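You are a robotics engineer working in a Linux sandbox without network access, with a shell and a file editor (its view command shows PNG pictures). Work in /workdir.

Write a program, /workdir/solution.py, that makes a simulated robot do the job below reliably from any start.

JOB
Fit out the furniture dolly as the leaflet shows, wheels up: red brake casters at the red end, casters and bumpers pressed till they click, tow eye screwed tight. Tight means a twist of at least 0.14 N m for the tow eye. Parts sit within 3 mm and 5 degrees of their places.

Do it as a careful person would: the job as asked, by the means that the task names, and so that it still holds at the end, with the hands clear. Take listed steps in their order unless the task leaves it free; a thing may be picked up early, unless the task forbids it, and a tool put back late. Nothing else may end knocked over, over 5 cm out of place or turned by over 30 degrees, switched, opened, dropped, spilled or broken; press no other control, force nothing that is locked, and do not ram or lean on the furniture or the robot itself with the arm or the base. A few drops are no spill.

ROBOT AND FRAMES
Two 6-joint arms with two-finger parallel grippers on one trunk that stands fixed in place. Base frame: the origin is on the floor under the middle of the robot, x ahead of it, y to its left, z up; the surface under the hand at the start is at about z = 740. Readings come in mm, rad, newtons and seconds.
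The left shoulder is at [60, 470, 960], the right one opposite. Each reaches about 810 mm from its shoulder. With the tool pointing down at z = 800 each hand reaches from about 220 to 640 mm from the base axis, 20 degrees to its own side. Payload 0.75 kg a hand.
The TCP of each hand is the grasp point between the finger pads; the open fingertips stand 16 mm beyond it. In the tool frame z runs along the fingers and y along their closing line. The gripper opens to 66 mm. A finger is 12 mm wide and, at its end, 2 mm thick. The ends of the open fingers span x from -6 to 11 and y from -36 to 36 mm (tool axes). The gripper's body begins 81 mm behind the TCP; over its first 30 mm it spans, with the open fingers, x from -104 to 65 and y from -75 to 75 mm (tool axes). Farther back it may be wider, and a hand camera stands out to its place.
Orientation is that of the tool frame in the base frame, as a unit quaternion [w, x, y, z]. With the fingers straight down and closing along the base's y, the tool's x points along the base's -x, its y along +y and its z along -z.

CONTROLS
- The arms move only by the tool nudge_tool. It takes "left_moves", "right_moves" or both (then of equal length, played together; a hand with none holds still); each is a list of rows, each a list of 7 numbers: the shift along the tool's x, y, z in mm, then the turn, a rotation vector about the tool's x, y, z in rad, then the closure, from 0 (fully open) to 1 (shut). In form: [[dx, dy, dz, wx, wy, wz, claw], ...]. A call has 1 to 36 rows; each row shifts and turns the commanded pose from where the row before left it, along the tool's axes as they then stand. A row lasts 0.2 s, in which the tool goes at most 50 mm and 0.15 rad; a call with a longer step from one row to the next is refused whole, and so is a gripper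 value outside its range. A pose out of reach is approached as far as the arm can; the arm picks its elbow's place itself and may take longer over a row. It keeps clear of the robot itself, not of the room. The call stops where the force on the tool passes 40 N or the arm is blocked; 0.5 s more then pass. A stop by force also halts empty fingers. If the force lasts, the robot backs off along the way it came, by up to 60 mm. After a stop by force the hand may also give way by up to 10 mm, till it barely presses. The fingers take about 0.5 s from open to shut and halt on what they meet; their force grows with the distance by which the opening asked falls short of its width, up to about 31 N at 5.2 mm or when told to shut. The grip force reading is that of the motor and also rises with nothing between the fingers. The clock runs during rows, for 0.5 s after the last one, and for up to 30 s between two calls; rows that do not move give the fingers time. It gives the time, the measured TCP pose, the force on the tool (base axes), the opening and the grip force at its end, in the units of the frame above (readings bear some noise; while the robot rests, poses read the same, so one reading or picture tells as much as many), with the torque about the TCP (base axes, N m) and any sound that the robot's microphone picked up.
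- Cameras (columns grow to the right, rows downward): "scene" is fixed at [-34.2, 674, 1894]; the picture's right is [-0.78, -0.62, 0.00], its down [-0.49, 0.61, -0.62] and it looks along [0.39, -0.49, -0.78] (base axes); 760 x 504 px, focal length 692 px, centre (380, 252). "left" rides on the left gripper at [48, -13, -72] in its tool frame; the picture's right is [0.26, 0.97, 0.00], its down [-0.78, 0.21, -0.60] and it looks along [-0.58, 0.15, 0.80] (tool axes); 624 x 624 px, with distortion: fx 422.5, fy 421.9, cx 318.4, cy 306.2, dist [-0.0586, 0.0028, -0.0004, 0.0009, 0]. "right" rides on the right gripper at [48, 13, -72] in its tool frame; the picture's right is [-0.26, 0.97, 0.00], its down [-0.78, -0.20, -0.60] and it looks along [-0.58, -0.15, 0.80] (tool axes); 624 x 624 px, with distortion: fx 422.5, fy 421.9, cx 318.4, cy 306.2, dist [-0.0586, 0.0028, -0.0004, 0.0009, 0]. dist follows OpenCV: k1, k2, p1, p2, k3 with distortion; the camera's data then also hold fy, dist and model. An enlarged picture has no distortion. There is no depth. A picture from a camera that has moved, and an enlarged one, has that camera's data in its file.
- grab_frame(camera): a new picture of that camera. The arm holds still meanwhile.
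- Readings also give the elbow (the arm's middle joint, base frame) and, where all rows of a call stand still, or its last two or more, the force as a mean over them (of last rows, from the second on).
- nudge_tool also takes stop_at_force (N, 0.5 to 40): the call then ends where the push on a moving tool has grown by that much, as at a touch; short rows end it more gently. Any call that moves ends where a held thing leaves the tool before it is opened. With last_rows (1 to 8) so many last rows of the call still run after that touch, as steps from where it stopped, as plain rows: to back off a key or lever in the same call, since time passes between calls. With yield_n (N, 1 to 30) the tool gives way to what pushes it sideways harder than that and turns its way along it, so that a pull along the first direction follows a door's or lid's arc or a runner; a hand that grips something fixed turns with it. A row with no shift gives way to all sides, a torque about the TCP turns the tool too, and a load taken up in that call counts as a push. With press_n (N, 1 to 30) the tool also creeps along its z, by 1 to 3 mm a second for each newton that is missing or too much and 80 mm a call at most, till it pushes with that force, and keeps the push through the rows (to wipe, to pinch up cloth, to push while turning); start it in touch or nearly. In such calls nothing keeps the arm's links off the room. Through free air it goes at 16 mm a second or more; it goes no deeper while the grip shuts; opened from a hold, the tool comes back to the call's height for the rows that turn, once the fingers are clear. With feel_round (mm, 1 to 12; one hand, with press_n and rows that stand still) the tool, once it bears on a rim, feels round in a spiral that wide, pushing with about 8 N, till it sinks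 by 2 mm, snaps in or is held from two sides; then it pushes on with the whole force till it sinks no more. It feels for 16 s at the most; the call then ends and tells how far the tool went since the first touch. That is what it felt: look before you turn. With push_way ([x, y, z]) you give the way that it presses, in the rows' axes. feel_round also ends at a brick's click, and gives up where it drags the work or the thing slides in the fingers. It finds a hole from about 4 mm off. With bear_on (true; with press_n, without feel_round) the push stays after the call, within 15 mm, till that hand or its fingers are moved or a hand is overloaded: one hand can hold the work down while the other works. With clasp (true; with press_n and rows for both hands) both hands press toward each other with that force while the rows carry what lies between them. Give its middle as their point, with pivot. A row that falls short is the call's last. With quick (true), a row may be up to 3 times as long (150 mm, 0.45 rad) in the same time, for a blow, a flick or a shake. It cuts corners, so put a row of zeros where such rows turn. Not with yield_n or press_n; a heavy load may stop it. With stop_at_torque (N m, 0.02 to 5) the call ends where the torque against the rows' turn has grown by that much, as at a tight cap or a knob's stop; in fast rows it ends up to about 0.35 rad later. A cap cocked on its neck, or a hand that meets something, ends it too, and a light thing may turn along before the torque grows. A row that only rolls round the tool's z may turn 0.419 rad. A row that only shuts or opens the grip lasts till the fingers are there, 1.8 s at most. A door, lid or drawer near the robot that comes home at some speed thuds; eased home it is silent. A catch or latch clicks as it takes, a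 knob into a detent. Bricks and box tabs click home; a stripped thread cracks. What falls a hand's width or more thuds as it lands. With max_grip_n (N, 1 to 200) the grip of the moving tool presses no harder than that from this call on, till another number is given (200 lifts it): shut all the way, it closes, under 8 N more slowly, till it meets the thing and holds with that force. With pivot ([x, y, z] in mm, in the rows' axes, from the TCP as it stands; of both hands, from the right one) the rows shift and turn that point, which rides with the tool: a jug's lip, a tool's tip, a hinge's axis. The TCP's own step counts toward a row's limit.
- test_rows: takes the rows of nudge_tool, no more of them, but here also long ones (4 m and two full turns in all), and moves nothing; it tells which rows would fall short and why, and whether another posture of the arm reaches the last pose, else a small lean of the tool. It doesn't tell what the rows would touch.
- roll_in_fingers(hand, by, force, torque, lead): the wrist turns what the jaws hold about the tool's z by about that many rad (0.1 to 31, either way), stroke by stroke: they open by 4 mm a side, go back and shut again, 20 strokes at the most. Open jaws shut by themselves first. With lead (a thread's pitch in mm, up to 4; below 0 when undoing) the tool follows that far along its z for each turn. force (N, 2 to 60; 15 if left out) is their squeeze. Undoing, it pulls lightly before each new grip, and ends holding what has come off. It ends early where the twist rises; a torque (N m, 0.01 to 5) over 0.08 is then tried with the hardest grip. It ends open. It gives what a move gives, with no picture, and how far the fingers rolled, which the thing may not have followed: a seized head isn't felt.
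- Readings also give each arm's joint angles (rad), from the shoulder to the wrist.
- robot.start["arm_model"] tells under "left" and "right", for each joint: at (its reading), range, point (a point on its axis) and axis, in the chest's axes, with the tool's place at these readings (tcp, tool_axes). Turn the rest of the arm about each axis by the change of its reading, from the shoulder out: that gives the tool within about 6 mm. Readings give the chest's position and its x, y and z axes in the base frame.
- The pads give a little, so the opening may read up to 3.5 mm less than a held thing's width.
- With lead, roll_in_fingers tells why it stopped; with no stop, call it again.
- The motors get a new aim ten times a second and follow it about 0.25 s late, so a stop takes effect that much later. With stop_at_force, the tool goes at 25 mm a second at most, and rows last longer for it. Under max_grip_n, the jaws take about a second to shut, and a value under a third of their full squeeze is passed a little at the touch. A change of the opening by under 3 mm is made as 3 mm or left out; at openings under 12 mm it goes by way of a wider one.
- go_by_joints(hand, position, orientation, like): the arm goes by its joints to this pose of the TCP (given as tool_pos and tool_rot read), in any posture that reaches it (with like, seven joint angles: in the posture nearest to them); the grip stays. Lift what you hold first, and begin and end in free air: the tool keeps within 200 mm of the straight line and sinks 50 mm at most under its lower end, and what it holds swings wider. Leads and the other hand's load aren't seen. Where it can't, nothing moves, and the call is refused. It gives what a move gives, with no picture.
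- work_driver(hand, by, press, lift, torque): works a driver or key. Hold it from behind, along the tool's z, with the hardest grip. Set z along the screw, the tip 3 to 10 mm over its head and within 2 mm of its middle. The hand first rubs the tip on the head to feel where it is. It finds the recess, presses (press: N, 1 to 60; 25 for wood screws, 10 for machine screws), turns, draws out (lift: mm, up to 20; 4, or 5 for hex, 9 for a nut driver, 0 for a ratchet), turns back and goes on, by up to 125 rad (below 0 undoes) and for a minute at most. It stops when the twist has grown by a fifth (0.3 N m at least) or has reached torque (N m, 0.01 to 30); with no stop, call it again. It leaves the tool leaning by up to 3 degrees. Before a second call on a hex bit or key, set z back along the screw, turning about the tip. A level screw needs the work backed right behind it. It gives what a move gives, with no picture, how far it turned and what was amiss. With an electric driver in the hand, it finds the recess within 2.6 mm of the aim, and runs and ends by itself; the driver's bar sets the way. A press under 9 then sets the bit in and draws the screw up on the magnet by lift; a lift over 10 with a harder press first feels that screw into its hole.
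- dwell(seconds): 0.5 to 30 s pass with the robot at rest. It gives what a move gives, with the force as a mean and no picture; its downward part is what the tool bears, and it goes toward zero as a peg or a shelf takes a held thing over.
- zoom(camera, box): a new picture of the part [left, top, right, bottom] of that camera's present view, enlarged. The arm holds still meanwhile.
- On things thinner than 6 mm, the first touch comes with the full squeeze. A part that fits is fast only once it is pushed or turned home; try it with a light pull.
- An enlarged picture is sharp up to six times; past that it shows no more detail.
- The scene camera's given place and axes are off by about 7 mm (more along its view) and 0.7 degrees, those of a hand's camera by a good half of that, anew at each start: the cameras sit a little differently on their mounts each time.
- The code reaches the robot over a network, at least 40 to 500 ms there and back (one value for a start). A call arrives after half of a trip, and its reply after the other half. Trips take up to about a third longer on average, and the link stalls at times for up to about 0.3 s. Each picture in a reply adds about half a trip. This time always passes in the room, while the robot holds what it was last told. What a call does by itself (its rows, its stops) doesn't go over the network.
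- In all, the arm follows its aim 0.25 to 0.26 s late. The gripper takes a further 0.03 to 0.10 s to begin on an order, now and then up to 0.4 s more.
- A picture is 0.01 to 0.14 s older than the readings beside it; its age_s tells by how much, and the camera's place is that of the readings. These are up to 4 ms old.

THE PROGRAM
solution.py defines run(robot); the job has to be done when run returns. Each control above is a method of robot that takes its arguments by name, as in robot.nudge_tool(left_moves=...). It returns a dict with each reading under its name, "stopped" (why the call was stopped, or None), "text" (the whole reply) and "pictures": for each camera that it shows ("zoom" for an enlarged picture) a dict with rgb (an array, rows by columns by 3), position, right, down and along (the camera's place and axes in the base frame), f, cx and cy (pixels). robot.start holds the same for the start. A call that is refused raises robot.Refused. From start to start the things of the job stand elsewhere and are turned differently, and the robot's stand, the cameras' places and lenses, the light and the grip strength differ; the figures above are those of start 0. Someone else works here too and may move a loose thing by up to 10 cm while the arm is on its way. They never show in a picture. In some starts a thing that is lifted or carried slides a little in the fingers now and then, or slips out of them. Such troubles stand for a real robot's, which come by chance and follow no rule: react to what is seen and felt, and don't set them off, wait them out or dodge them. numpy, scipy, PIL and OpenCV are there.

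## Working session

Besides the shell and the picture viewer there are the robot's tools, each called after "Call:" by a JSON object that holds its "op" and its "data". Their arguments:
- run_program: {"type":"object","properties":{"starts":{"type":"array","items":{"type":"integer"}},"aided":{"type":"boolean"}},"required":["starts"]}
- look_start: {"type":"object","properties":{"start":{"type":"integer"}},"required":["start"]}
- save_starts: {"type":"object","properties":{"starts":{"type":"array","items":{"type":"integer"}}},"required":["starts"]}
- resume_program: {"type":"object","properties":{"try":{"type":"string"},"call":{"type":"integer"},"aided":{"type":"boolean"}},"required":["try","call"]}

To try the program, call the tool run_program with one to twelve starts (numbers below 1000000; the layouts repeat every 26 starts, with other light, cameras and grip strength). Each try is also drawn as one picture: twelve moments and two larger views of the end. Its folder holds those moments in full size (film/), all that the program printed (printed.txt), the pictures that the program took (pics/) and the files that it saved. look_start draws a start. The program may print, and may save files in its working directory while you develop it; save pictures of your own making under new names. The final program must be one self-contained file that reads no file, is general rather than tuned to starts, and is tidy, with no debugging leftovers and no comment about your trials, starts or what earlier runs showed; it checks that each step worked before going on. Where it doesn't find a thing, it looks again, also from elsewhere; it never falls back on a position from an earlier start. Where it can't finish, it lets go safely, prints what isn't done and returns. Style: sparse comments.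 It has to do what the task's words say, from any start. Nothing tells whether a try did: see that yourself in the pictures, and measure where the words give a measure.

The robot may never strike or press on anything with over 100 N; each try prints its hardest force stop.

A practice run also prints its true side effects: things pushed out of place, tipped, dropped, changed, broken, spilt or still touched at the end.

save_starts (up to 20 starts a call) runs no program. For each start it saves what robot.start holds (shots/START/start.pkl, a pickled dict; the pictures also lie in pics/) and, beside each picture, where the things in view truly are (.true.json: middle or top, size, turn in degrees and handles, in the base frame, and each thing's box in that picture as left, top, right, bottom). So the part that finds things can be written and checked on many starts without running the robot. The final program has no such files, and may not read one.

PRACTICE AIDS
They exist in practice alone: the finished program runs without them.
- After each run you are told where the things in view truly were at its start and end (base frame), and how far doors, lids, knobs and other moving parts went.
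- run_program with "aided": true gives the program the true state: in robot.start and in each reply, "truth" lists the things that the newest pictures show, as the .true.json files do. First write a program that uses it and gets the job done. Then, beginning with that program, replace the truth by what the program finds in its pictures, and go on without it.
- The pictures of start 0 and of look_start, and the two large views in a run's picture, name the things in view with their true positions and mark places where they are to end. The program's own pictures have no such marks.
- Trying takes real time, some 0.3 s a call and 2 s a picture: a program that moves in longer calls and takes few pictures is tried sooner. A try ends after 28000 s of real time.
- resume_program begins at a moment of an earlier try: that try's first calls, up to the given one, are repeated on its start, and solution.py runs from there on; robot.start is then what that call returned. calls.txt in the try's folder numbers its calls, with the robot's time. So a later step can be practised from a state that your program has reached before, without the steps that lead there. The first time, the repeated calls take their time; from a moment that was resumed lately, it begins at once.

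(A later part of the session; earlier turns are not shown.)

```bash
cd /workdir && cat src/j_*.py
```

```text
# ---------------------------------------------------------------- taking, placing, pressing and screwing

# How far a part enters its seat, and how far its leading end lies below its origin.
ENTRY = {"bumper": PIN_HEIGHT, "bushing": SHANK, "eye": EYE_SHANK, "plain caster": STEM, "brake caster": STEM}
TIP = {**ENTRY, "bumper": 0.0}
HOVER = 6.0                                # how far over its hole a part is lined up
DITHER = [(0, 0), (0, 0), (1.6, 0), (-1.6, 0), (0, 1.6), (0, -1.6), (0, 0)]
PRESSES = (11, 17, 22, 27, 32)             # N, one after the other until the part clicks
TIGHT = 0.42                               # N m as read, the joint's friction included
PITCH = 1.25


class Slid(Exception):
    """The part has moved in the fingers so far that its way has to be planned anew."""


class Lost(Trouble):
    """The frame or a block is not where it was."""


class Fitter(Looker):
    def take(self, thing, goals, mounting):
        """Pick a part up by the hand and grip that suit where it is going."""
        body, world = self.body, self.world
        cost, hand, grip = Route(world, thing, goals(), mounting).first()
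        arm = self.arms[hand] if np.isfinite(cost) else self.nearer_arm(thing.middle)
        picture = self.overlook(arm, thing.middle, like=(thing.pose @ grip.tool).R)
        self.review(picture)
        self.confirm(picture, thing)
        cost, hand, grip = Route(world, thing, goals(), mounting).first()
        if not np.isfinite(cost):
            raise Trouble(f"the {thing.kind} cannot be reached")
        arm = self.arms[hand]
        self.make_room_for(arm)
        target = thing.pose @ grip.tool
        wide = Relief(world.heights(thing)).cost(arm, [thing.pose.moved(EZ * 14)], [Grip(grip.tool, OPENING)])[0, 0] < 0.4
        arm.claw = 0.0 if wide else 1 - grip.gape / OPENING
        body.follow({arm: self.way_to(arm, target.moved(EZ * 41)) + [target.moved(EZ * 16)]})
        fit = self.see(body.photo(hand), thing, 9)
        thing.failed.append((hand, target.R))
        if not good(thing.kind, fit):
            body.follow({arm: [arm.tool.moved(EZ * 40)]})
            raise Trouble(f"the {thing.kind} is not between the fingers")
        world.settle(thing, fit.pose)
        target = thing.pose @ grip.tool
        arm.claw = 1 - grip.gape / OPENING
        body.follow({arm: [target.moved(EZ * 10), target]})
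        body.trim(arm, target, PINCH, sideways=1.3)
        body.grip(0, arm)
        if abs(arm.opening - grip.width) > 3.5:
            body.grip(grip.gape, arm)
            body.follow({arm: [arm.tool.moved(EZ * 50)]})
            raise Trouble(f"the {thing.kind} was not gripped well")
        self.loads[hand] = thing, grip
        upright = tilt_of(thing.pose.R) < 20 * DEG
        body.follow({arm: [arm.tool.moved(EZ * (ENTRY[thing.kind] + 14 if upright else 35))]})
        self.check_load(arm, body.photo(hand))
        thing.failed.pop()

    def let_go(self, arm, pose):
        thing, grip = self.loads.pop(arm.name)
        self.body.grip(grip.gape, arm)
        self.world.settle(thing, pose)
        self.body.follow({arm: [arm.tool.moved(EZ * 30 - arm.tool.R[:, 2] * 18)]})

    def hold_at(self, arm, pose):
        """The tool's pose that has the held part at this pose. An upright eye is held plumb, to be turned."""
        thing, grip = self.loads[arm.name]
        tool = pose @ grip.tool
        if thing.kind == "eye" and np.isfinite(grip.mount_cost) and tilt_of(pose.R) < DEG:
            return tool.turned(swing(tool.R[:, 2], -EZ), pose @ (-EZ * EYE_SHANK))
        return tool

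    def held_pose(self, arm):
        return arm.tool @ self.loads[arm.name][1].tool.inv()

    def height_over(self, arm, goal):
        return self.held_pose(arm).p[2] - goal.p[2]

    def lower(self, arm, goal, height, force=0.0):
        """Push the held part down toward a height over its goal; gives the height that it got to."""
        start = self.height_over(arm, goal)
        steps = np.linspace(start, height, 2 + int(abs(start - height) / 5))[1:]
        path = [arm.solve(self.hold_at(arm, goal.moved(EZ * step))) for step in steps]
        stopped = self.body.play({arm: arm.rows(path, -EZ * force, self.held_pose(arm).p) + arm.still(2)})
        if stopped and "left the tool" in stopped:
            raise Trouble(stopped)
        return self.height_over(arm, goal)

    def feel_down(self, arm, goal, height):
        """Lower the held part a little at a time, until it is at a height or rests on something; gives its height."""
        at, stalls = self.height_over(arm, goal), 0
        while at > height + 1 and stalls < (2 if arm.force[2] > 7 else 4):
            step = min(4, at - height + 1)
            before, at = at, self.lower(arm, goal, at - step - 2.5 * stalls)
            stalls = 0 if before - at > 0.4 * step else stalls + 1
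            if before - at > 0.7 * step:
                arm.rested_freely()
        return at

    def sight(self, arm, hole, doubt=0.3):
        """Look at the held part and its hole; tells whether the frame or block with the hole is seen."""
        picture = self.body.photo(arm.name)
        if hole.block:
            fit = self.see(picture, hole.block, 8)
            seen = fit.score > 0.35
            self.world.settle(hole.block, fit.pose if seen else hole.block.pose)
        else:
            seen = self.check_frame(picture, doubt)
        if self.check_load(arm, picture):
            raise Slid
        return seen

    def approach(self, arm, hole, height):
        """Stop on the way to a hole where the held part hides the least of what tells its place, and look."""
        thing, grip = self.loads[arm.name]
        picture, relief = self.body.develop(arm.name, self.body.first_pictures[arm.name]), Relief(self.world.heights(thing))
        shape, base = SHAPES[hole.block.kind if hole.block else "frame"], hole.carrier

        def blur(pose):
            tool = self.hold_at(arm, pose)
            points = pose @ part_points(thing.kind)
            if (points[:, 2] < relief.levels[1][2][0][cells_of(points)]).any():
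                return np.inf
            picture.pose = tool @ arm.mount()
            edges = Edges(picture, shape, base, [(SHAPES[thing.kind], pose)])
            pixels, slopes = pixel_slopes(picture, edges, base)
            information = slopes.T @ (slopes * (edges.weight * picture.shows(pixels))[:, None])
            cov = np.linalg.inv(information + np.linalg.inv(about(spread(4, 0.5), base.p - picture.pose.p)))
            return math.sqrt(np.trace(about(cov, hole.pose.p - base.p)[:2, :2])) + 0.1 * relief.cost(arm, [pose], [grip], 0)[0, 0]

        places = [hole.pose.moved((x, y, height + 28)) for x, y in itertools.product((0, -35, 35), repeat=2)]
        self.travel(arm, self.hold_at(arm, min(places, key=blur)))
        if not self.sight(arm, hole, 1.5):
            raise Lost("the place for a part is not where it was")
        self.body.follow({arm: [self.hold_at(arm, hole.pose.moved(EZ * rise)) for rise in (height + 22, height + 2)]})

    def line_up(self, arm, hole, height, offset):
        """Bring the held part over its hole by sight."""
        for attempt in range(3):
            self.sight(arm, hole)
            want = self.hold_at(arm, hole.pose.moved((*offset, height)))
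            if not np.isfinite(arm.strain(want.R, want.p)):
                raise Slid
            tip = self.loads[arm.name][1].tool.inv() @ (-EZ * TIP[self.carried(arm.name).kind])
            miss = want @ tip - arm.tool @ tip
            if norm(miss) > 5:
                self.body.follow({arm: [want]})
            if self.body.trim(arm, want, tip, sideways=0.6, upright=2, tries=6) and norm(miss) < 5:
                break

    def enter(self, arm, goal):
        """Start the held part into its hole; gives the goal as it is felt then."""
        kind, hole = self.carried(arm.name).kind, Hole(self.world, goal)
        entry = ENTRY[kind]
        self.approach(arm, hole, entry + HOVER)
        for offset in DITHER:
            self.line_up(arm, hole, entry + HOVER, offset)
            goal = hole.pose.moved((*offset, 0))
            height = self.feel_down(arm, goal, entry - 7)
            if entry - 4 < height < entry + 1 and kind != "bushing":
                height = self.lower(arm, goal, height - 3, 8)
            if height < entry - 4:
                return goal.moved((self.held_pose(arm).p - goal.p) * (1, 1, 0))
            self.body.follow({arm: [self.hold_at(arm, goal.moved(EZ * (entry + HOVER + 4)))]})
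        raise Trouble(f"the {kind} does not go into its hole")

    def stand_in(self, arm, goal):
        """Leave the held part standing in a hole."""
        goal = self.enter(arm, goal)
        if self.lower(arm, goal, 2) > 5:
            self.lower(arm, goal, 2, 5)
        self.let_go(arm, goal)

    def set_down(self, arm, pose):
        """Leave the held part at a resting place."""
        thing = self.carried(arm.name)
        if self.world.in_hole(thing, pose):
            self.stand_in(arm, pose)
            return
        self.travel(arm, self.hold_at(arm, pose.moved(EZ * 14)))
        if self.check_load(arm, self.body.photo(arm.name)):
            raise Slid
        self.body.trim(arm, self.hold_at(arm, pose.moved(EZ * 10)), sideways=3, upright=4)
        self.feel_down(arm, pose, -3)
        self.let_go(arm, pose)

    def sits(self, arm, thing, seat):
        """How far above its seat a part is seen to sit; None if it is not there, or not straight."""
        picture = self.body.photo(arm.name)
        self.check_frame(picture)
        pose = Pose(self.body.frame @ seat.point, turn(EZ * thing.pose.yaw))
        fits = [self.see(picture, thing, 3, pose.moved(EZ * rise), spread((0.7, 0.7, 4), 1.5, 6)) for rise in (0, 8, 16)]
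        fit = max(fits, key=lambda fit: fit.score)
        if fit.score > GOOD_SCORE.get(thing.kind, 0.6) - 0.1 and tilt_of(fit.pose.R) < 6 * DEG and norm((fit.pose.p - pose.p)[:2]) < 3.5:
            return fit.pose.p[2] - pose.p[2]

    def drop_in(self, arm, goal, seat):
        thing = self.carried(arm.name)
        self.stand_in(arm, goal)
        for _ in range(3):
            height = self.sits(arm, thing, seat)
            if height is None or height < 2.5:
                break
            self.push_down(arm, thing, vec(0, 0, FLANGE + height), 12)
        return height is not None and height < 2.5

    def push_down(self, arm, thing, top, force):
        """Press on top of a part with the shut fingers, the hand leaning as it does."""
        R = arm.tool.R
        target = Pose(thing.pose @ top + unit(R[:, 1]) * 10 * (thing.kind == "bushing") - R @ vec(3, 0, 16), R)
        self.body.grip(0, arm)
        self.body.follow({arm: [target.moved(EZ * 15), target.moved(EZ * 3)]})
        self.body.play({arm: arm.rows([arm.solve(target.moved(-EZ * 3))], -EZ * force) + arm.still(3)})
        arm.claw = 0.0
        self.body.follow({arm: [target.moved(EZ * 30 - R[:, 2] * 18)]})

    def press_home(self, arm, goal, seat):
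        thing, clicks = self.carried(arm.name), self.body.clicks
        goal = self.enter(arm, goal)
        height = self.lower(arm, goal, 1, 4)
        for force in PRESSES:
            if self.body.clicks > clicks or height < -7:
                break
            height = self.lower(arm, goal, max(height - 2, 0) if height > 3 else height - 0.5, force)
        self.let_go(arm, goal)
        height = self.sits(arm, thing, seat)
        return self.body.clicks > clicks and (height is None or height < 4)

    def screw_in(self, arm, goal, seat):
        """Start the eye by its rim, then turn it by its faces, half a turn at a time, until it is tight."""
        body, thing = self.body, self.carried(arm.name)
        goal = min(spun(goal, 5), key=lambda pose: abs(arm.solve(self.hold_at(arm, pose))[5] * arm.signs[5] + 2.7))
        hole, above = Hole(self.world, goal), EYE_SHANK + HOVER
        self.approach(arm, hole, above)
        for offset in DITHER:
            self.line_up(arm, hole, above, offset)
            self.feel_down(arm, hole.pose.moved((*offset, 0)), EYE_SHANK - 5)
            self.sight(arm, hole)
            goal = hole.pose
            tip = self.held_pose(arm) @ (-EZ * EYE_SHANK) - goal.p
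            if norm(tip[:2]) < 1.7 and tip[2] < -0.8:
                break
            body.follow({arm: [self.hold_at(arm, goal.moved(EZ * (above + 4)))]})
        else:
            raise Trouble("the eye does not go into the insert")
        for _ in range(2):
            body.play({arm: arm.rows(arm.rolled(2.75), -EZ * 2) + arm.still(1)})
        yaw = self.held_pose(arm).yaw
        del self.loads[arm.name]
        body.grip(58, arm)
        self.world.settle(thing, flat(*goal.p[:2], yaw, goal.p[2] + 7))
        return self.tighten(arm, thing, seat)

    def screw_on(self, thing, seat):
        """Go on with an eye that already stands in the insert."""
        arm = self.nearer_arm(thing.pose.p)
        self.make_room_for(arm)
        self.travel(arm, Pose(thing.pose.p + EZ * 55, downward(heading(thing.pose.p - arm.shoulder))), 58)
        return self.tighten(arm, thing, seat)

    def see_eye_in(self, arm, thing, seat):
        """Find how the eye stands in the insert; gives its height, or None if it does not stand there."""
        picture = self.body.photo(arm.name)
        if not self.check_frame(picture):
            raise Lost("the frame is not where it was")
        axis = self.body.frame @ seat.point
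        guesses = [pose for rise in (0, 3.5, 7) for pose in spun(Pose(axis + EZ * rise), 8, 180)]
        fit = find_eye(picture, guesses, 1.5, self.world.scene(thing), spread((0.7, 0.7, 2.5), 1.5, 5))
        if good("eye", fit) and norm((fit.pose.p - axis)[:2]) < 3.5:
            self.world.settle(thing, flat(*axis[:2], fit.pose.yaw, fit.pose.p[2]))
            return fit.pose.p[2] - axis[2]

    def tighten(self, arm, thing, seat):
        body, height, sure = self.body, 7.0, False
        for _ in range(24):
            height = height if sure else self.see_eye_in(arm, thing, seat)
            if height is None:
                break
            # The fingers close across the ring, the wrist as far back as it goes.
            axis = body.frame @ seat.point
            holds = [Pose(axis + EZ * (height + 34.5), downward(thing.pose.yaw + k * math.pi)) for k in range(2)]
            hold = min(holds, key=lambda pose: abs(arm.solve(pose)[5] * arm.signs[5] + 1.55))
            body.follow({arm: [hold]})
            body.trim(arm, hold, sideways=1.5, upright=2.5, tries=3)
            body.grip(0, arm)
            start, sure = arm.roll, 2.5 < arm.opening < 10
            tight = sure and self.wind(arm, min(start + math.pi, 3.0))
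            body.grip(52, arm)
            height = max(height - (arm.roll - start) * PITCH / (2 * math.pi), 0)
            self.world.settle(thing, flat(*axis[:2], arm.tool.yaw if sure else thing.pose.yaw, axis[2] + height))
            if tight:
                body.follow({arm: [arm.tool.moved(EZ * 20)]})
                height, sure = self.see_eye_in(arm, thing, seat), False
                if height is None or height < 2.5:
                    body.follow({arm: [arm.tool.moved(EZ * 30)]})
                    return True
        self.last_seen = thing.middle
        self.world.things.remove(thing)
        raise Trouble("the eye does not come tight")

    def wind(self, arm, end):
        """Roll the wrist on to an angle; tells whether the eye came tight before that."""
        while arm.roll < end - 0.25:
            if not self.body.play({arm: arm.rows(arm.rolled(end - arm.roll)) + arm.still(1)}, stop_at_torque=0.1):
                break
            for _ in range(30):
                self.body.play({arm: arm.twist(0.022) + arm.still(1)})
                if arm.torque[2] > TIGHT:
                    self.body.play({arm: arm.twist(-0.035) + arm.still(1)})
                    return True
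                if arm.roll > 3.02:
                    break
        return False

    def hand_over(self, giver, pose, taken):
        body, taker = self.body, self.arms[OTHER[giver.name]]
        thing, given = self.loads[giver.name]
        self.make_room_for(giver)
        self.travel(giver, self.hold_at(giver, pose))
        if self.check_load(giver, body.photo(giver.name)):
            raise Slid
        target = self.held_pose(giver) @ taken.tool
        way = target.R[:, 2]
        self.travel(taker, target.moved(-way * 95 + EY * SIDE[taker.name] * 40), OPENING)
        seen = self.held_pose(giver)
        for back, play in ((55, 14), (18, 7)):
            body.follow({taker: [(seen @ taken.tool).moved(-way * back)]})
            picture = body.photo(taker.name)
            fit = locate(picture, SHAPES[thing.kind], [seen], spread(play / 2, 3), play * 3.5, backdrop=None)
            if fit.score < 0.35:
                body.follow({taker: [target.moved(-way * 95)]})
                raise Trouble(f"the {thing.kind} is not seen in the other hand")
            seen, taker.claw = fit.pose, 1 - taken.gape / OPENING
        target = seen @ taken.tool
        body.follow({taker: [target]})
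        body.trim(taker, target, PINCH, sideways=1.3)
        body.grip(0, taker)
        leaving = giver if abs(taker.opening - taken.width) < 3.5 else taker
        if leaving is giver:
            self.loads = {taker.name: (thing, taken)}
        body.grip((given if leaving is giver else taken).gape, leaving)
        back = leaving.tool.moved(-leaving.tool.R[:, 2] * 70)
        body.follow({leaving: [back, back.moved(EY * SIDE[leaving.name] * 50 + EZ * 20)]})
        self.send(WAIT, [leaving.name])
        if leaving is taker:
            raise Trouble(f"the {thing.kind} was not gripped well")
        self.check_load(taker, body.photo(taker.name))

    def slide_frame(self, shift):
        """Take the frame by its rails with both hands and draw it along the table."""
        body, arms = self.body, list(self.arms.values())
        self.make_room_for(arms[0])
        for arm in arms:
            tool = shift.grips[arm.name].tool
            self.travel(arm, (body.frame @ tool).moved(EZ * 40), OPENING)
            if not self.check_frame(body.photo(arm.name), 1.5) or norm(body.frame.p - shift.path[0].p) > 9:
                raise Lost("the frame is not where it was")
            frame = body.frame
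            body.follow({arm: [(frame @ tool).moved(EZ * 20)]})
            body.trim(arm, (frame @ tool).moved(EZ * 18), PINCH, sideways=1.2, upright=3)
            body.follow({arm: [frame @ tool]})
            body.trim(arm, frame @ tool, PINCH, sideways=2.5, upright=2.5)
        body.grip(0, *arms)
        if all(abs(arm.opening - 54) < 4 for arm in arms):
            holds = {arm: shift.path[0].inv() @ arm.tool for arm in arms}
            path = [a.toward(b, share) for a, b in zip(shift.path, shift.path[1:]) for share in (0.25, 0.5, 0.75, 1)]
            body.play({arm: arm.rows([arm.solve(frame @ holds[arm]) for frame in path]) + arm.still(2) for arm in arms})
            ends = {arm: path[-1] @ holds[arm] for arm in arms}
            body.play({arm: arm.rows([arm.solve(ends[arm].moved((ends[arm].p - arm.tool.p) * (1, 1, 0)))]) + arm.still(2) for arm in arms})
            body.play({arm: arm.rows([arm.solve(ends[arm])]) + arm.still(1) for arm in arms})
            body.reset_frame(path[-1].moved(np.mean([arm.tool.p - ends[arm].p for arm in arms], 0)), 7, 3)
        body.grip(OPENING, *arms)
        body.follow({arm: [arm.tool.moved(EZ * 55)] for arm in arms})
        for arm in arms:
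            self.see_frame(body.photo(arm.name))
        self.send(WAIT)
```

```bash
cd /workdir && cat src/i_*.py src/k_*.py
```

```text
# ---------------------------------------------------------------- moving about and looking

WAIT = {hand: Pose((290, 440 * side, 960), downward(0)) for hand, side in SIDE.items()}
PARK = {hand: Pose((236, 618 * side, 1000), downward(40 * DEG * side)) for hand, side in SIDE.items()}
CALIBRATION_VIEWS = [(380, 120, 930, -20, 0), (500, 130, 900, -130, 0), (370, 0, 900, 50, 12),
                     (400, 60, 960, 0, 15), (430, 200, 940, -70, 0), (350, -40, 940, -20, 20)]
GOOD_SCORE = {"eye": 0.6, "plain caster": 0.52, "brake caster": 0.52, "caster block": 0.5, "tray": 0.5}


def good(kind, fit):
    return fit.score > GOOD_SCORE.get(kind, 0.6) and fit.count > 20


class Looker:
    """Takes the hands about over the table and keeps what is known of it up to date."""

    def __init__(self, robot):
        self.body = Body(robot)
        self.arms, self.world = self.body.arms, World(self.body)
        self.loads = {}                    # for a hand that holds a part: the part and the grip
        self.last_seen, self.surveying = None, True

    def carried(self, hand):
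        return self.loads[hand][0] if hand in self.loads else None

    def way_to(self, arm, goal):
        """Poses that lead up, across and down to a goal, clear of the table's things and the other hand."""
        points = np.concatenate(hand_points(OPENING))
        if arm.name in self.loads:
            thing, grip = self.loads[arm.name]
            points = np.concatenate([points, grip.tool.inv() @ part_points(thing.kind)])
        start, other = arm.tool, self.arms[OTHER[arm.name]].tool.p
        level = max(start.p[2], goal.p[2])
        ends = [Pose((*pose.p[:2], level), pose.R) for pose in (start, goal)]
        beside = [pose.moved(EY * SIDE[arm.name] * 100 * (norm(pose.p - other) < 300)) for pose in ends]
        if norm(goal.p - start.p) < 30 and norm(rotvec(start.R.T @ goal.R)) < 0.2:
            return [goal]
        heights = widened(self.world.heights(self.carried(arm.name)), 21)
        path = [arm.tool_at(q) for q in arm.line(*map(arm.solve, beside))] + ends + beside
        cloud = np.concatenate([pose @ points for pose in path])
        rise = np.clip((heights[cells_of(cloud)] + 20 - cloud[:, 2]).max(), 0, 140)
        way = [start]
        for pose in [pose.moved(EZ * rise) for pose in (ends[0], *beside, ends[1])]:
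            way += [pose] * bool(norm(gap(pose, way[-1]) * (1, 1, 1, 100, 100, 100)) > 6)
        return way[1:] + [goal]

    def travel(self, arm, goal, opening=None):
        if opening is not None:
            arm.claw = 1 - opening / OPENING
        self.body.follow({arm: self.way_to(arm, goal)})

    def send(self, places, hands=HANDS):
        routes = {self.arms[hand]: self.way_to(self.arms[hand], places[hand]) for hand in hands
                  if norm(self.arms[hand].tool.p - places[hand].p) > 40}
        if routes:
            self.body.follow(routes)

    def make_room_for(self, arm):
        other = self.arms[OTHER[arm.name]]
        if other.tool.p[1] * SIDE[other.name] < 400:
            self.send(WAIT, [other.name])

    def overlook(self, arm, point, distance=200, like=None):
        """A picture of a point from above, by whichever attitude of the hand is easiest."""
        like, mount = arm.tool.R if like is None else like, arm.mount()
        sight = mount.p + distance * mount.R @ unit(vec(0, -0.16, 1))
        attitudes = [downward(yaw * DEG, tilt * DEG) for yaw in range(0, 360, 15) for tilt in (-30, -15, 0, 15, 30)]
        views = [Grip(Pose(-R @ sight, R), OPENING, norm(rotvec(R.T @ like)) / 2 + max((R @ unit(sight - mount.p))[2] + 0.85, 0) * 5)
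                 for R in attitudes]
        cost = Relief(self.world.heights() + 18).cost(arm, [Pose(point)], views, lift=0)[0]
        if not np.isfinite(cost.min()):
            if distance > 400:
                raise Trouble("a place is out of sight")
            return self.overlook(arm, point, distance + 60, like)
        self.make_room_for(arm)
        self.travel(arm, Pose(point) @ views[cost.argmin()].tool, OPENING)
        return self.body.photo(arm.name)

    def nearer_arm(self, point):
        return min(self.arms.values(), key=lambda arm: norm(point - arm.shoulder))

    def surroundings(self, picture, without=None):
        """What may hide or back a thing in a picture: the things on the table and those in the hands."""
        held = {thing: (SHAPES[thing.kind], (picture.tool if hand == picture.camera else self.arms[hand].tool) @ grip.tool.inv())
                for hand, (thing, grip) in self.loads.items()}
        things = [(thing, held.get(thing) or (SHAPES[thing.kind], thing.pose)) for thing in self.world.things if thing is not without]
        return [shape for _, shape in things if picture.camera == "scene" or norm(shape[1].p - picture.pose.p) < 450]

    def see_frame(self, picture, shift=4.0, tilt=1.0):
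        """Learn from the frame in a picture; tells whether it is seen."""
        body, others = self.body, self.surroundings(picture)
        frame, doubt = body.frame, np.sqrt(np.diag(body.cov)[Body.SLOTS["frame"]])
        cov = about(spread(shift, tilt), frame.p - picture.pose.p) + spread((doubt[0], doubt[1], 0), 0, doubt[2] / DEG)
        distance = (picture.pose.p[2] - TABLE - RAIL_TOP) * 1.2
        radius = np.clip(picture.f[0] * (1.5 * (shift + doubt[0]) / distance + tilt * DEG), 20, 110)
        spins = (0, -1, 1) if tilt > 2 or doubt[2] > 1.5 * DEG else (0,)
        guesses = [frame.turned(turn(EZ * spin * max(doubt[2], 3 * DEG))) for spin in spins]
        fit = locate(picture, SHAPES["frame"], guesses, cov, radius, others, tries=1 + len(spins))
        fit = refine(picture, SHAPES["frame"], fit.pose, cov, others, prior=frame, reaches=(4, 3, 2.5))
        if fit.score < 0.42 or fit.count < 45:
            return False
        noise = about(spread(0.5, 0.15), frame.p - picture.pose.p) if picture.camera != "scene" else spread(0.5, 0.15)
        for _ in range(2):
            state, cov, surprise = body.learn(picture, fit, lambda state: flat(*state[Body.SLOTS["frame"]]), noise)
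            if surprise < 30:
                break
            body.doubt_frame(6, 2)
        body.accept(state, cov)
        body.aim(picture)
        return True

    def check_frame(self, picture, doubt=1.0):
        """The same from close by, where the hand's place beside the frame is what counts."""
        self.body.doubt_arm(self.arms[picture.camera], doubt)
        self.body.doubt_frame(doubt / 2, doubt / 5)
        return self.see_frame(picture) or self.see_frame(picture, 12, 2.5)

    def see(self, picture, thing, play, pose=None, cov=None):
        """The fit of a thing within `play` mm of where it is expected."""
        pose, others = pose or thing.pose, self.world.scene()[:1] + self.surroundings(picture, thing)
        spins = range(-20, 21, 5) if thing.kind == "eye" else (0,) if play < 10 or thing.kind == "bushing" else (0, -12, 12)
        guesses = [pose.turned(turn(EZ * spin * DEG), pose @ LOOKS[thing.kind].patch) for spin in spins]
        if thing.kind == "eye":
            return find_eye(picture, guesses, play, others, cov)
        radius = np.clip(picture.f[0] * play / norm(pose.p - picture.pose.p), 12, 70)
        cov = spread((play / 2, play / 2, 2), 0.5 if thing.kind in FIXTURES else 2.5, 7) if cov is None else cov
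        return locate(picture, SHAPES[thing.kind], guesses, cov, radius, others)

    def see_block(self, picture, block):
        """The fit of a block, also if it has been moved."""
        fit = self.see(picture, block, 14)
        if not good(block.kind, fit):
            evidence = Evidence(picture, self.world.scene(block))
            for found in evidence.search(block.kind, lambda points: np.linalg.norm(points - block.pose.p, axis=-1) < 160, 2):
                fit = found if quality(block.kind, found) > 0.7 and found.score > fit.score + 0.1 else fit
            if block.kind == "caster block" and fit.pose.R[:, 0] @ block.pose.R[:, 0] < 0:
                fit.pose = fit.pose.turned(turn(EZ * math.pi))
        return fit

    def review(self, picture):
        """Refit the loose things that a hand's picture shows."""
        for thing in self.world.loose(*FIXTURES) + self.world.loose(*PARTS):
            in_view = picture.shows(picture.project(thing.middle), 35) and norm(thing.middle - picture.pose.p) < 340
            if in_view and thing not in map(self.carried, HANDS):
                fit = self.see_block(picture, thing) if thing.kind in FIXTURES[:2] else self.see(picture, thing, 14)
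                if good(thing.kind, fit):
                    self.world.settle(thing, fit.pose)

    def confirm(self, picture, thing):
        """Make sure of where a part lies. One that is not there, nor close by, counts as missing from now on."""
        world, best = self.world, self.see(picture, thing, 18)
        # A part on its side looks much alike in several poses, so all of them are tried.
        if not good(thing.kind, best) or tilt_of(thing.pose.R) > 30 * DEG and best.score < 0.85:
            world.things.remove(thing)
            for odds, _, fit, _ in world.candidates([picture], [thing.kind]):
                close = norm(fit.pose.p - thing.pose.p) < (60 if good(thing.kind, best) else 200)
                if close and odds * quality(thing.kind, fit) > 0.5 and fit.score > best.score + 0.03:
                    best = fit
            if not good(thing.kind, best):
                world.refuted.append((thing.kind, thing.pose.p))
                self.last_seen = thing.middle
                raise Trouble(f"the {thing.kind} is not where it was")
            world.things.append(thing)
        world.settle(thing, best.pose)

    def gather(self, pictures, pool):
        """Find missing things in pictures, the plainest kinds first; weak finds stay in the pool."""
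        for kinds in (FIXTURES, ("brake caster", "bumper", "bushing"), ("plain caster", "eye")):
            pool += self.world.candidates(pictures, kinds if kinds is not FIXTURES or self.surveying else ())
            self.world.take_in(pool, 0.7)
        pool[:] = [find for find in pool if quality(find[1], find[2]) > 0.25 and self.world.missing([find[1]])]
        for picture in pictures:
            picture.blurs.clear()

    def scene_views(self):
        """The scene camera's whole picture, then enlarged ones of the table's right, middle and left."""
        self.send(PARK)
        pictures = [self.body.photo("scene")]
        for ys in ((-480, -140), (-170, 170), (140, 480)):
            pixels = pictures[0].project(np.array(list(itertools.product((250, 730), ys, (TABLE, TABLE + 60)))))
            low, high = np.maximum(pixels.min(0), 0), np.minimum(pixels.max(0), pictures[0].size)
            if (high - low).min() > 30:
                pictures.append(self.body.photo("scene", (*low, *high)))
        return pictures

    def find_frame(self, pictures):
        for picture in pictures:
            fits = Evidence(picture, []).search("frame", self.world.inside, 2)
            fit = max(fits, key=lambda fit: fit.rank, default=None)
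            if fit and quality("frame", fit) > 0.55:
                self.body.reset_frame(fit.pose, 15, 1.5)
                for view in [view for view in pictures if view.shows(view.project(fit.pose.p), 40)][-1:]:
                    self.body.aim(view)
                    self.see_frame(view, 3, 0.3)
                return True
        return False

    def find_anew(self):
        """Look for the frame and the blocks by the scene camera."""
        views = self.scene_views()
        self.find_frame(views)
        for block, view in itertools.product(self.world.of(*FIXTURES[:2]), views[1:]):
            if view.shows(view.project(block.middle), 60):
                fit = self.see_block(view, block)
                self.world.settle(block, fit.pose if good(block.kind, fit) else block.pose)

    def sweep(self, first=()):
        """Pictures by the hands' cameras: of some places first, then of the whole table."""
        grid = [vec(x, y, TABLE) for y in (-300, -150, 0, 150, 300, 440, -440) for x in (360, 510, 660)]
        side = np.mean([-1 if kind in CASTERS else 1 for kind in self.world.missing()] or [0])
        for point in [*first, *sorted(grid, key=lambda point: abs(point[1] - 280 * side))]:
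            with contextlib.suppress(Trouble):
                yield self.overlook(self.nearer_arm(point), point, 270)

    def search(self, kind, pool=None):
        """Look for missing parts until one of this kind is loose, or without a kind until all are found."""
        world = self.world

        def wanting():
            return world.missing([kind] if kind else PARTS)

        if pool is None and wanting():
            pool = []
            if self.last_seen is not None:
                self.gather([next(self.sweep([self.last_seen]))], pool)
            if wanting():
                self.gather(self.scene_views()[1:], pool)
        if wanting():
            pool.sort(key=lambda find: -quality(find[1], find[2]))
            hints = []
            for _, _, fit, _ in pool:
                hints += [fit.pose.p] * all(norm(fit.pose.p - hint) > 60 for hint in hints)
            for picture in self.sweep(hints[:4]):
                self.review(picture)
                self.gather([picture], pool)
                world.take_in([find for find in pool if find[3].picture is picture], 0.6)
                if not wanting():
                    break
            world.take_in(pool, 0.45)

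    def survey(self):
        """Find the frame, calibrate the arms and cameras by it, and find all the other things."""
        body, world = self.body, self.world
        unsure = [hand for hand in HANDS if body.calibrate_mount(body.develop(hand, body.first_pictures[hand])).score < 0.4]
        views = self.scene_views()
        if not self.find_frame(views) and not any(self.find_frame([picture]) for picture in self.sweep()):
            raise Trouble("the frame is nowhere to be seen")
        world.first_yaw, near = body.frame.yaw, []
        for hand, side in SIDE.items():
            arm, seen = self.arms[hand], 0
            for k, (x, y, z, yaw, tilt) in enumerate(CALIBRATION_VIEWS):
                if seen < 3:
                    self.make_room_for(arm)
                    self.travel(arm, Pose((x, y * side, z), downward(yaw * side * DEG, tilt * DEG)))
                    if hand in unsure and body.calibrate_mount(body.photo(hand)).score > 0.4:
                        unsure.remove(hand)
                    near.append(body.photo(hand))
                    seen += self.see_frame(near[-1], *((10, 4) if seen < 2 else (6, 2.5)))
                    near[-1].blurs.clear()
        for picture in views + near:
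            body.aim(picture)
        pool = []
        world.take_in(world.candidates(views[:1], FIXTURES), 0.7)
        self.gather(views[1:], pool)
        for picture in near:
            self.review(picture)
            self.gather([picture] * bool(world.missing()), pool)
        world.map_table(views + near)
        if world.missing():
            self.search(None, pool)
            world.map_table(views + near)
        self.surveying, world.leeway = False, 70

    def check_load(self, arm, picture):
        """Fit the held part in the fingers; tells whether it has slid much."""
        thing, grip = self.loads[arm.name]
        if arm.opening < grip.width - 4.5:
            raise Trouble(f"the {thing.kind} has slipped")
        shape, others = SHAPES[thing.kind], self.world.scene()[:1] + self.surroundings(picture, thing)
        expected, pinch, axes = picture.tool @ grip.tool.inv(), picture.tool @ PINCH, picture.tool.R
        backdrop = "table" if unit(pinch - picture.pose.p)[2] < -0.6 else None
        free = 20 if grip.swivels else 4 if thing.kind == "eye" else 1.2
        best, sure = Fit(expected), GOOD_SCORE.get(thing.kind, 0.6) + 0.12
        for shift, pitch, pitches in ((1.5, 3, (0,)), (3, 5, (0, -7, 7)), (6, 12, range(-35, 36, 7))):
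            cov = about(spread((shift, 0.6, shift), (free, pitch, free), axes=axes), expected.p - pinch)
            guesses = [expected.turned(turn(axes[:, 1] * angle * DEG), pinch) for angle in pitches]
            if thing.kind == "eye":
                fit = find_eye(picture, guesses, 1.5 * shift, others, cov)
            else:
                fit = locate(picture, shape, guesses, cov, 8 * shift, others, backdrop, tries=1 + len(pitches) // 3)
            # Between the pads a part can slide and swing, but not move across them.
            across = (fit.pose @ (expected.inv() @ pinch) - pinch) @ axes[:, 1]
            if abs(across) < 2.2 and fit.score > best.score + 0.05:
                best = fit
            if best.score > sure:
                break
        if best.score < sure - 0.35:
            return False
        self.loads[arm.name] = thing, grip.slid(best.pose.inv() @ picture.tool)
        change = gap(best.pose, expected)
        return norm(change[:3]) > 7 or norm(np.cross(change[3:], expected.R[:, 2])) > 10 * DEG


# ---------------------------------------------------------------- the job

class Job(Fitter):
    def __init__(self, robot):
        super().__init__(robot)
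        self.steps = leaflet_steps()

    def open_seats(self):
        return [seat for step in self.steps for seat in step if not seat.thing]

    def bring(self, thing, goals, finish, mounting=True):
        """Carry a part to one of the poses that `goals` gives and do `finish` there."""
        if thing not in map(self.carried, HANDS) and self.loads:
            self.empty_hands()
        for _ in range(9):
            if not self.loads:
                self.take(thing, goals, mounting)
            hand = next(iter(self.loads))
            arm = self.arms[hand]
            cost, step, pose, taken = Route(self.world, thing, goals(), mounting, self.loads[hand][1]).next(hand)
            if not np.isfinite(cost):
                break
            self.make_room_for(arm)
            with contextlib.suppress(Slid):
                if step == "goal":
                    return finish(arm, pose)
                if step == "rest":
                    self.set_down(arm, pose)
                else:
                    self.hand_over(arm, pose, taken)
        raise Trouble(f"there is no way for the {thing.kind}")

    def cheapest(self, seat):
        """The loose part that is easiest to bring to a seat, and the cost of that."""
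        frame = self.body.frame
        things = [thing for thing, _ in self.loads.values() if thing.kind == seat.kind] or self.world.loose(seat.kind)
        routes = [Route(self.world, thing, seat.goals(frame)) for thing in things]
        costs = [route.taking()[0] for route in routes]
        if min(costs) > RELAY + 1:
            costs = [route.first()[0] for route in routes]
        return min(costs) if borne(self.world, stacked([frame]), seat.point)[0] else np.inf, routes[np.argmin(costs)].thing

    def shift_frame(self, seat, cost):
        """Move the frame if that makes a seat much easier to fill; tells whether it did."""
        body, world, slot = self.body, self.world, Body.SLOTS["frame"]
        here = body.state[slot].copy()
        for shift in itertools.islice(shifts_for(world, seat, [other for other in self.open_seats() if other is not seat]), 10):
            if shift.find_grips(world) > 10:
                continue
            body.state[slot] = (*shift.path[-1].p[:2], shift.path[-1].yaw)
            gain = min(cost, TOO_HARD) - self.cheapest(seat)[0] - RELAY * (1 + len(shift.in_the_way))
            body.state[slot] = here
            if gain > 0:
                for thing in shift.in_the_way:
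                    places = world.on_table(thing, avoid=shift.swept(), count=30)
                    if not places:
                        raise Trouble("there is no room on the table")
                    self.bring(thing, lambda: places, self.set_down, mounting=False)
                self.slide_frame(shift)
                return True
        return False

    def next_seat(self, step):
        """The farthest seat first, so that nothing is in the way; of the bumpers the nearer, before the frame is moved."""
        def distance(seat):
            parts = self.world.loose(seat.kind)
            arms = [self.nearer_arm(thing.middle) for thing in parts]
            return min(norm(self.body.frame @ seat.point - arm.shoulder) for arm in arms)

        return (min if step[0].kind == "bumper" else max)((seat for seat in step if not seat.thing), key=distance)

    def fill_one(self, step):
        kind = step[0].kind
        self.search(kind)
        if not self.world.loose(kind):
            raise Trouble(f"no {kind} is to be found")
        seat = self.next_seat(step)
        cost, thing = self.cheapest(seat)
        if cost > 7.5 and not self.loads and self.shift_frame(seat, cost):
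            return
        if not borne(self.world, stacked([self.body.frame]), seat.point)[0]:
            raise Trouble("the frame overhangs the table")
        fit = {"bushing": self.drop_in, "eye": self.screw_in}.get(kind, self.press_home)
        if kind == "eye" and not self.loads and norm(thing.pose.p - self.body.frame @ seat.point) < 12:
            done = self.screw_on(thing, seat)
        else:
            done = self.bring(thing, lambda: seat.goals(self.body.frame), lambda arm, goal: fit(arm, goal, seat))
        if done:
            seat.thing, thing.fitted = thing, True
            thing.place(flat(*seat.point[:2], (self.body.frame.inv() @ thing.pose).yaw, seat.point[2]), self.body)

    def empty_hands(self):
        """After trouble: note a part that has slipped out, put down one that is still held, and come up."""
        body, world = self.body, self.world
        for hand, (thing, grip) in list(self.loads.items()):
            arm = self.arms[hand]
            body.play({arm: arm.still(2)})
            if arm.opening < grip.width - 4.5:
                self.last_seen = self.held_pose(arm).p * (1, 1, 0) + EZ * TABLE
                world.things.remove(thing)
                del self.loads[hand]
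            else:
                body.follow({arm: [arm.tool.moved(EZ * 35)]})
                self.lay_down(arm)
        body.grip(OPENING, *self.arms.values())
        body.follow({arm: [arm.tool.moved(EZ * np.clip(890 - arm.tool.p[2], 0, 60))] for arm in self.arms.values()})

    def lay_down(self, arm):
        """Put the held part back, or on the table in a way that it rests, or else as it is held."""
        thing, grip = self.loads[arm.name]
        stances = LOOKS[thing.kind].stances[thing.kind in CASTERS:] + [resting(thing.kind, -self.held_pose(arm).R[2])]
        relief = Relief(self.world.heights(thing))
        back = [thing.pose] * bool(not thing.body or self.world.in_hole(thing, thing.pose))
        for poses in itertools.chain([back], (self.world.on_table(thing, [stance], arms=[arm]) for stance in stances)):
            cost = relief.cost(arm, poses, [grip.narrowed()])[:, 0] if poses else [np.inf]
            if np.isfinite(min(cost)):
                self.make_room_for(arm)
                with contextlib.suppress(Trouble, Slid):
                    return self.set_down(arm, poses[np.argmin(cost)])
                raise Trouble(f"the {thing.kind} cannot be put down")
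        raise Trouble(f"there is no place for the {thing.kind}")

    def work(self):
        self.survey()
        for step in self.steps:
            for _ in range(6 + 4 * len(step)):
                if all(seat.thing for seat in step):
                    break
                try:
                    self.fill_one(step)
                except Trouble as trouble:
                    self.recover(trouble)
            if not all(seat.thing for seat in step):
                return

    def recover(self, trouble):
        for _ in range(3):
            with contextlib.suppress(Trouble):
                if isinstance(trouble, Lost):
                    self.body.follow({arm: [arm.tool.moved(EZ * np.clip(900 - arm.tool.p[2], 0, 70))] for arm in self.arms.values()})
                    self.find_anew()
                self.empty_hands()
                return


def run(robot):
    job = Job(robot)
    try:
        job.work()
    except (Trouble, robot.Refused) as trouble:
        print("Stopped:", trouble)
    with contextlib.suppress(Trouble, robot.Refused):
        job.empty_hands()
        job.send(WAIT)
    left = [seat.name for seat in job.open_seats()]
    print("Not done: " + "; ".join(left) if left else "The dolly is fitted out.")
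```

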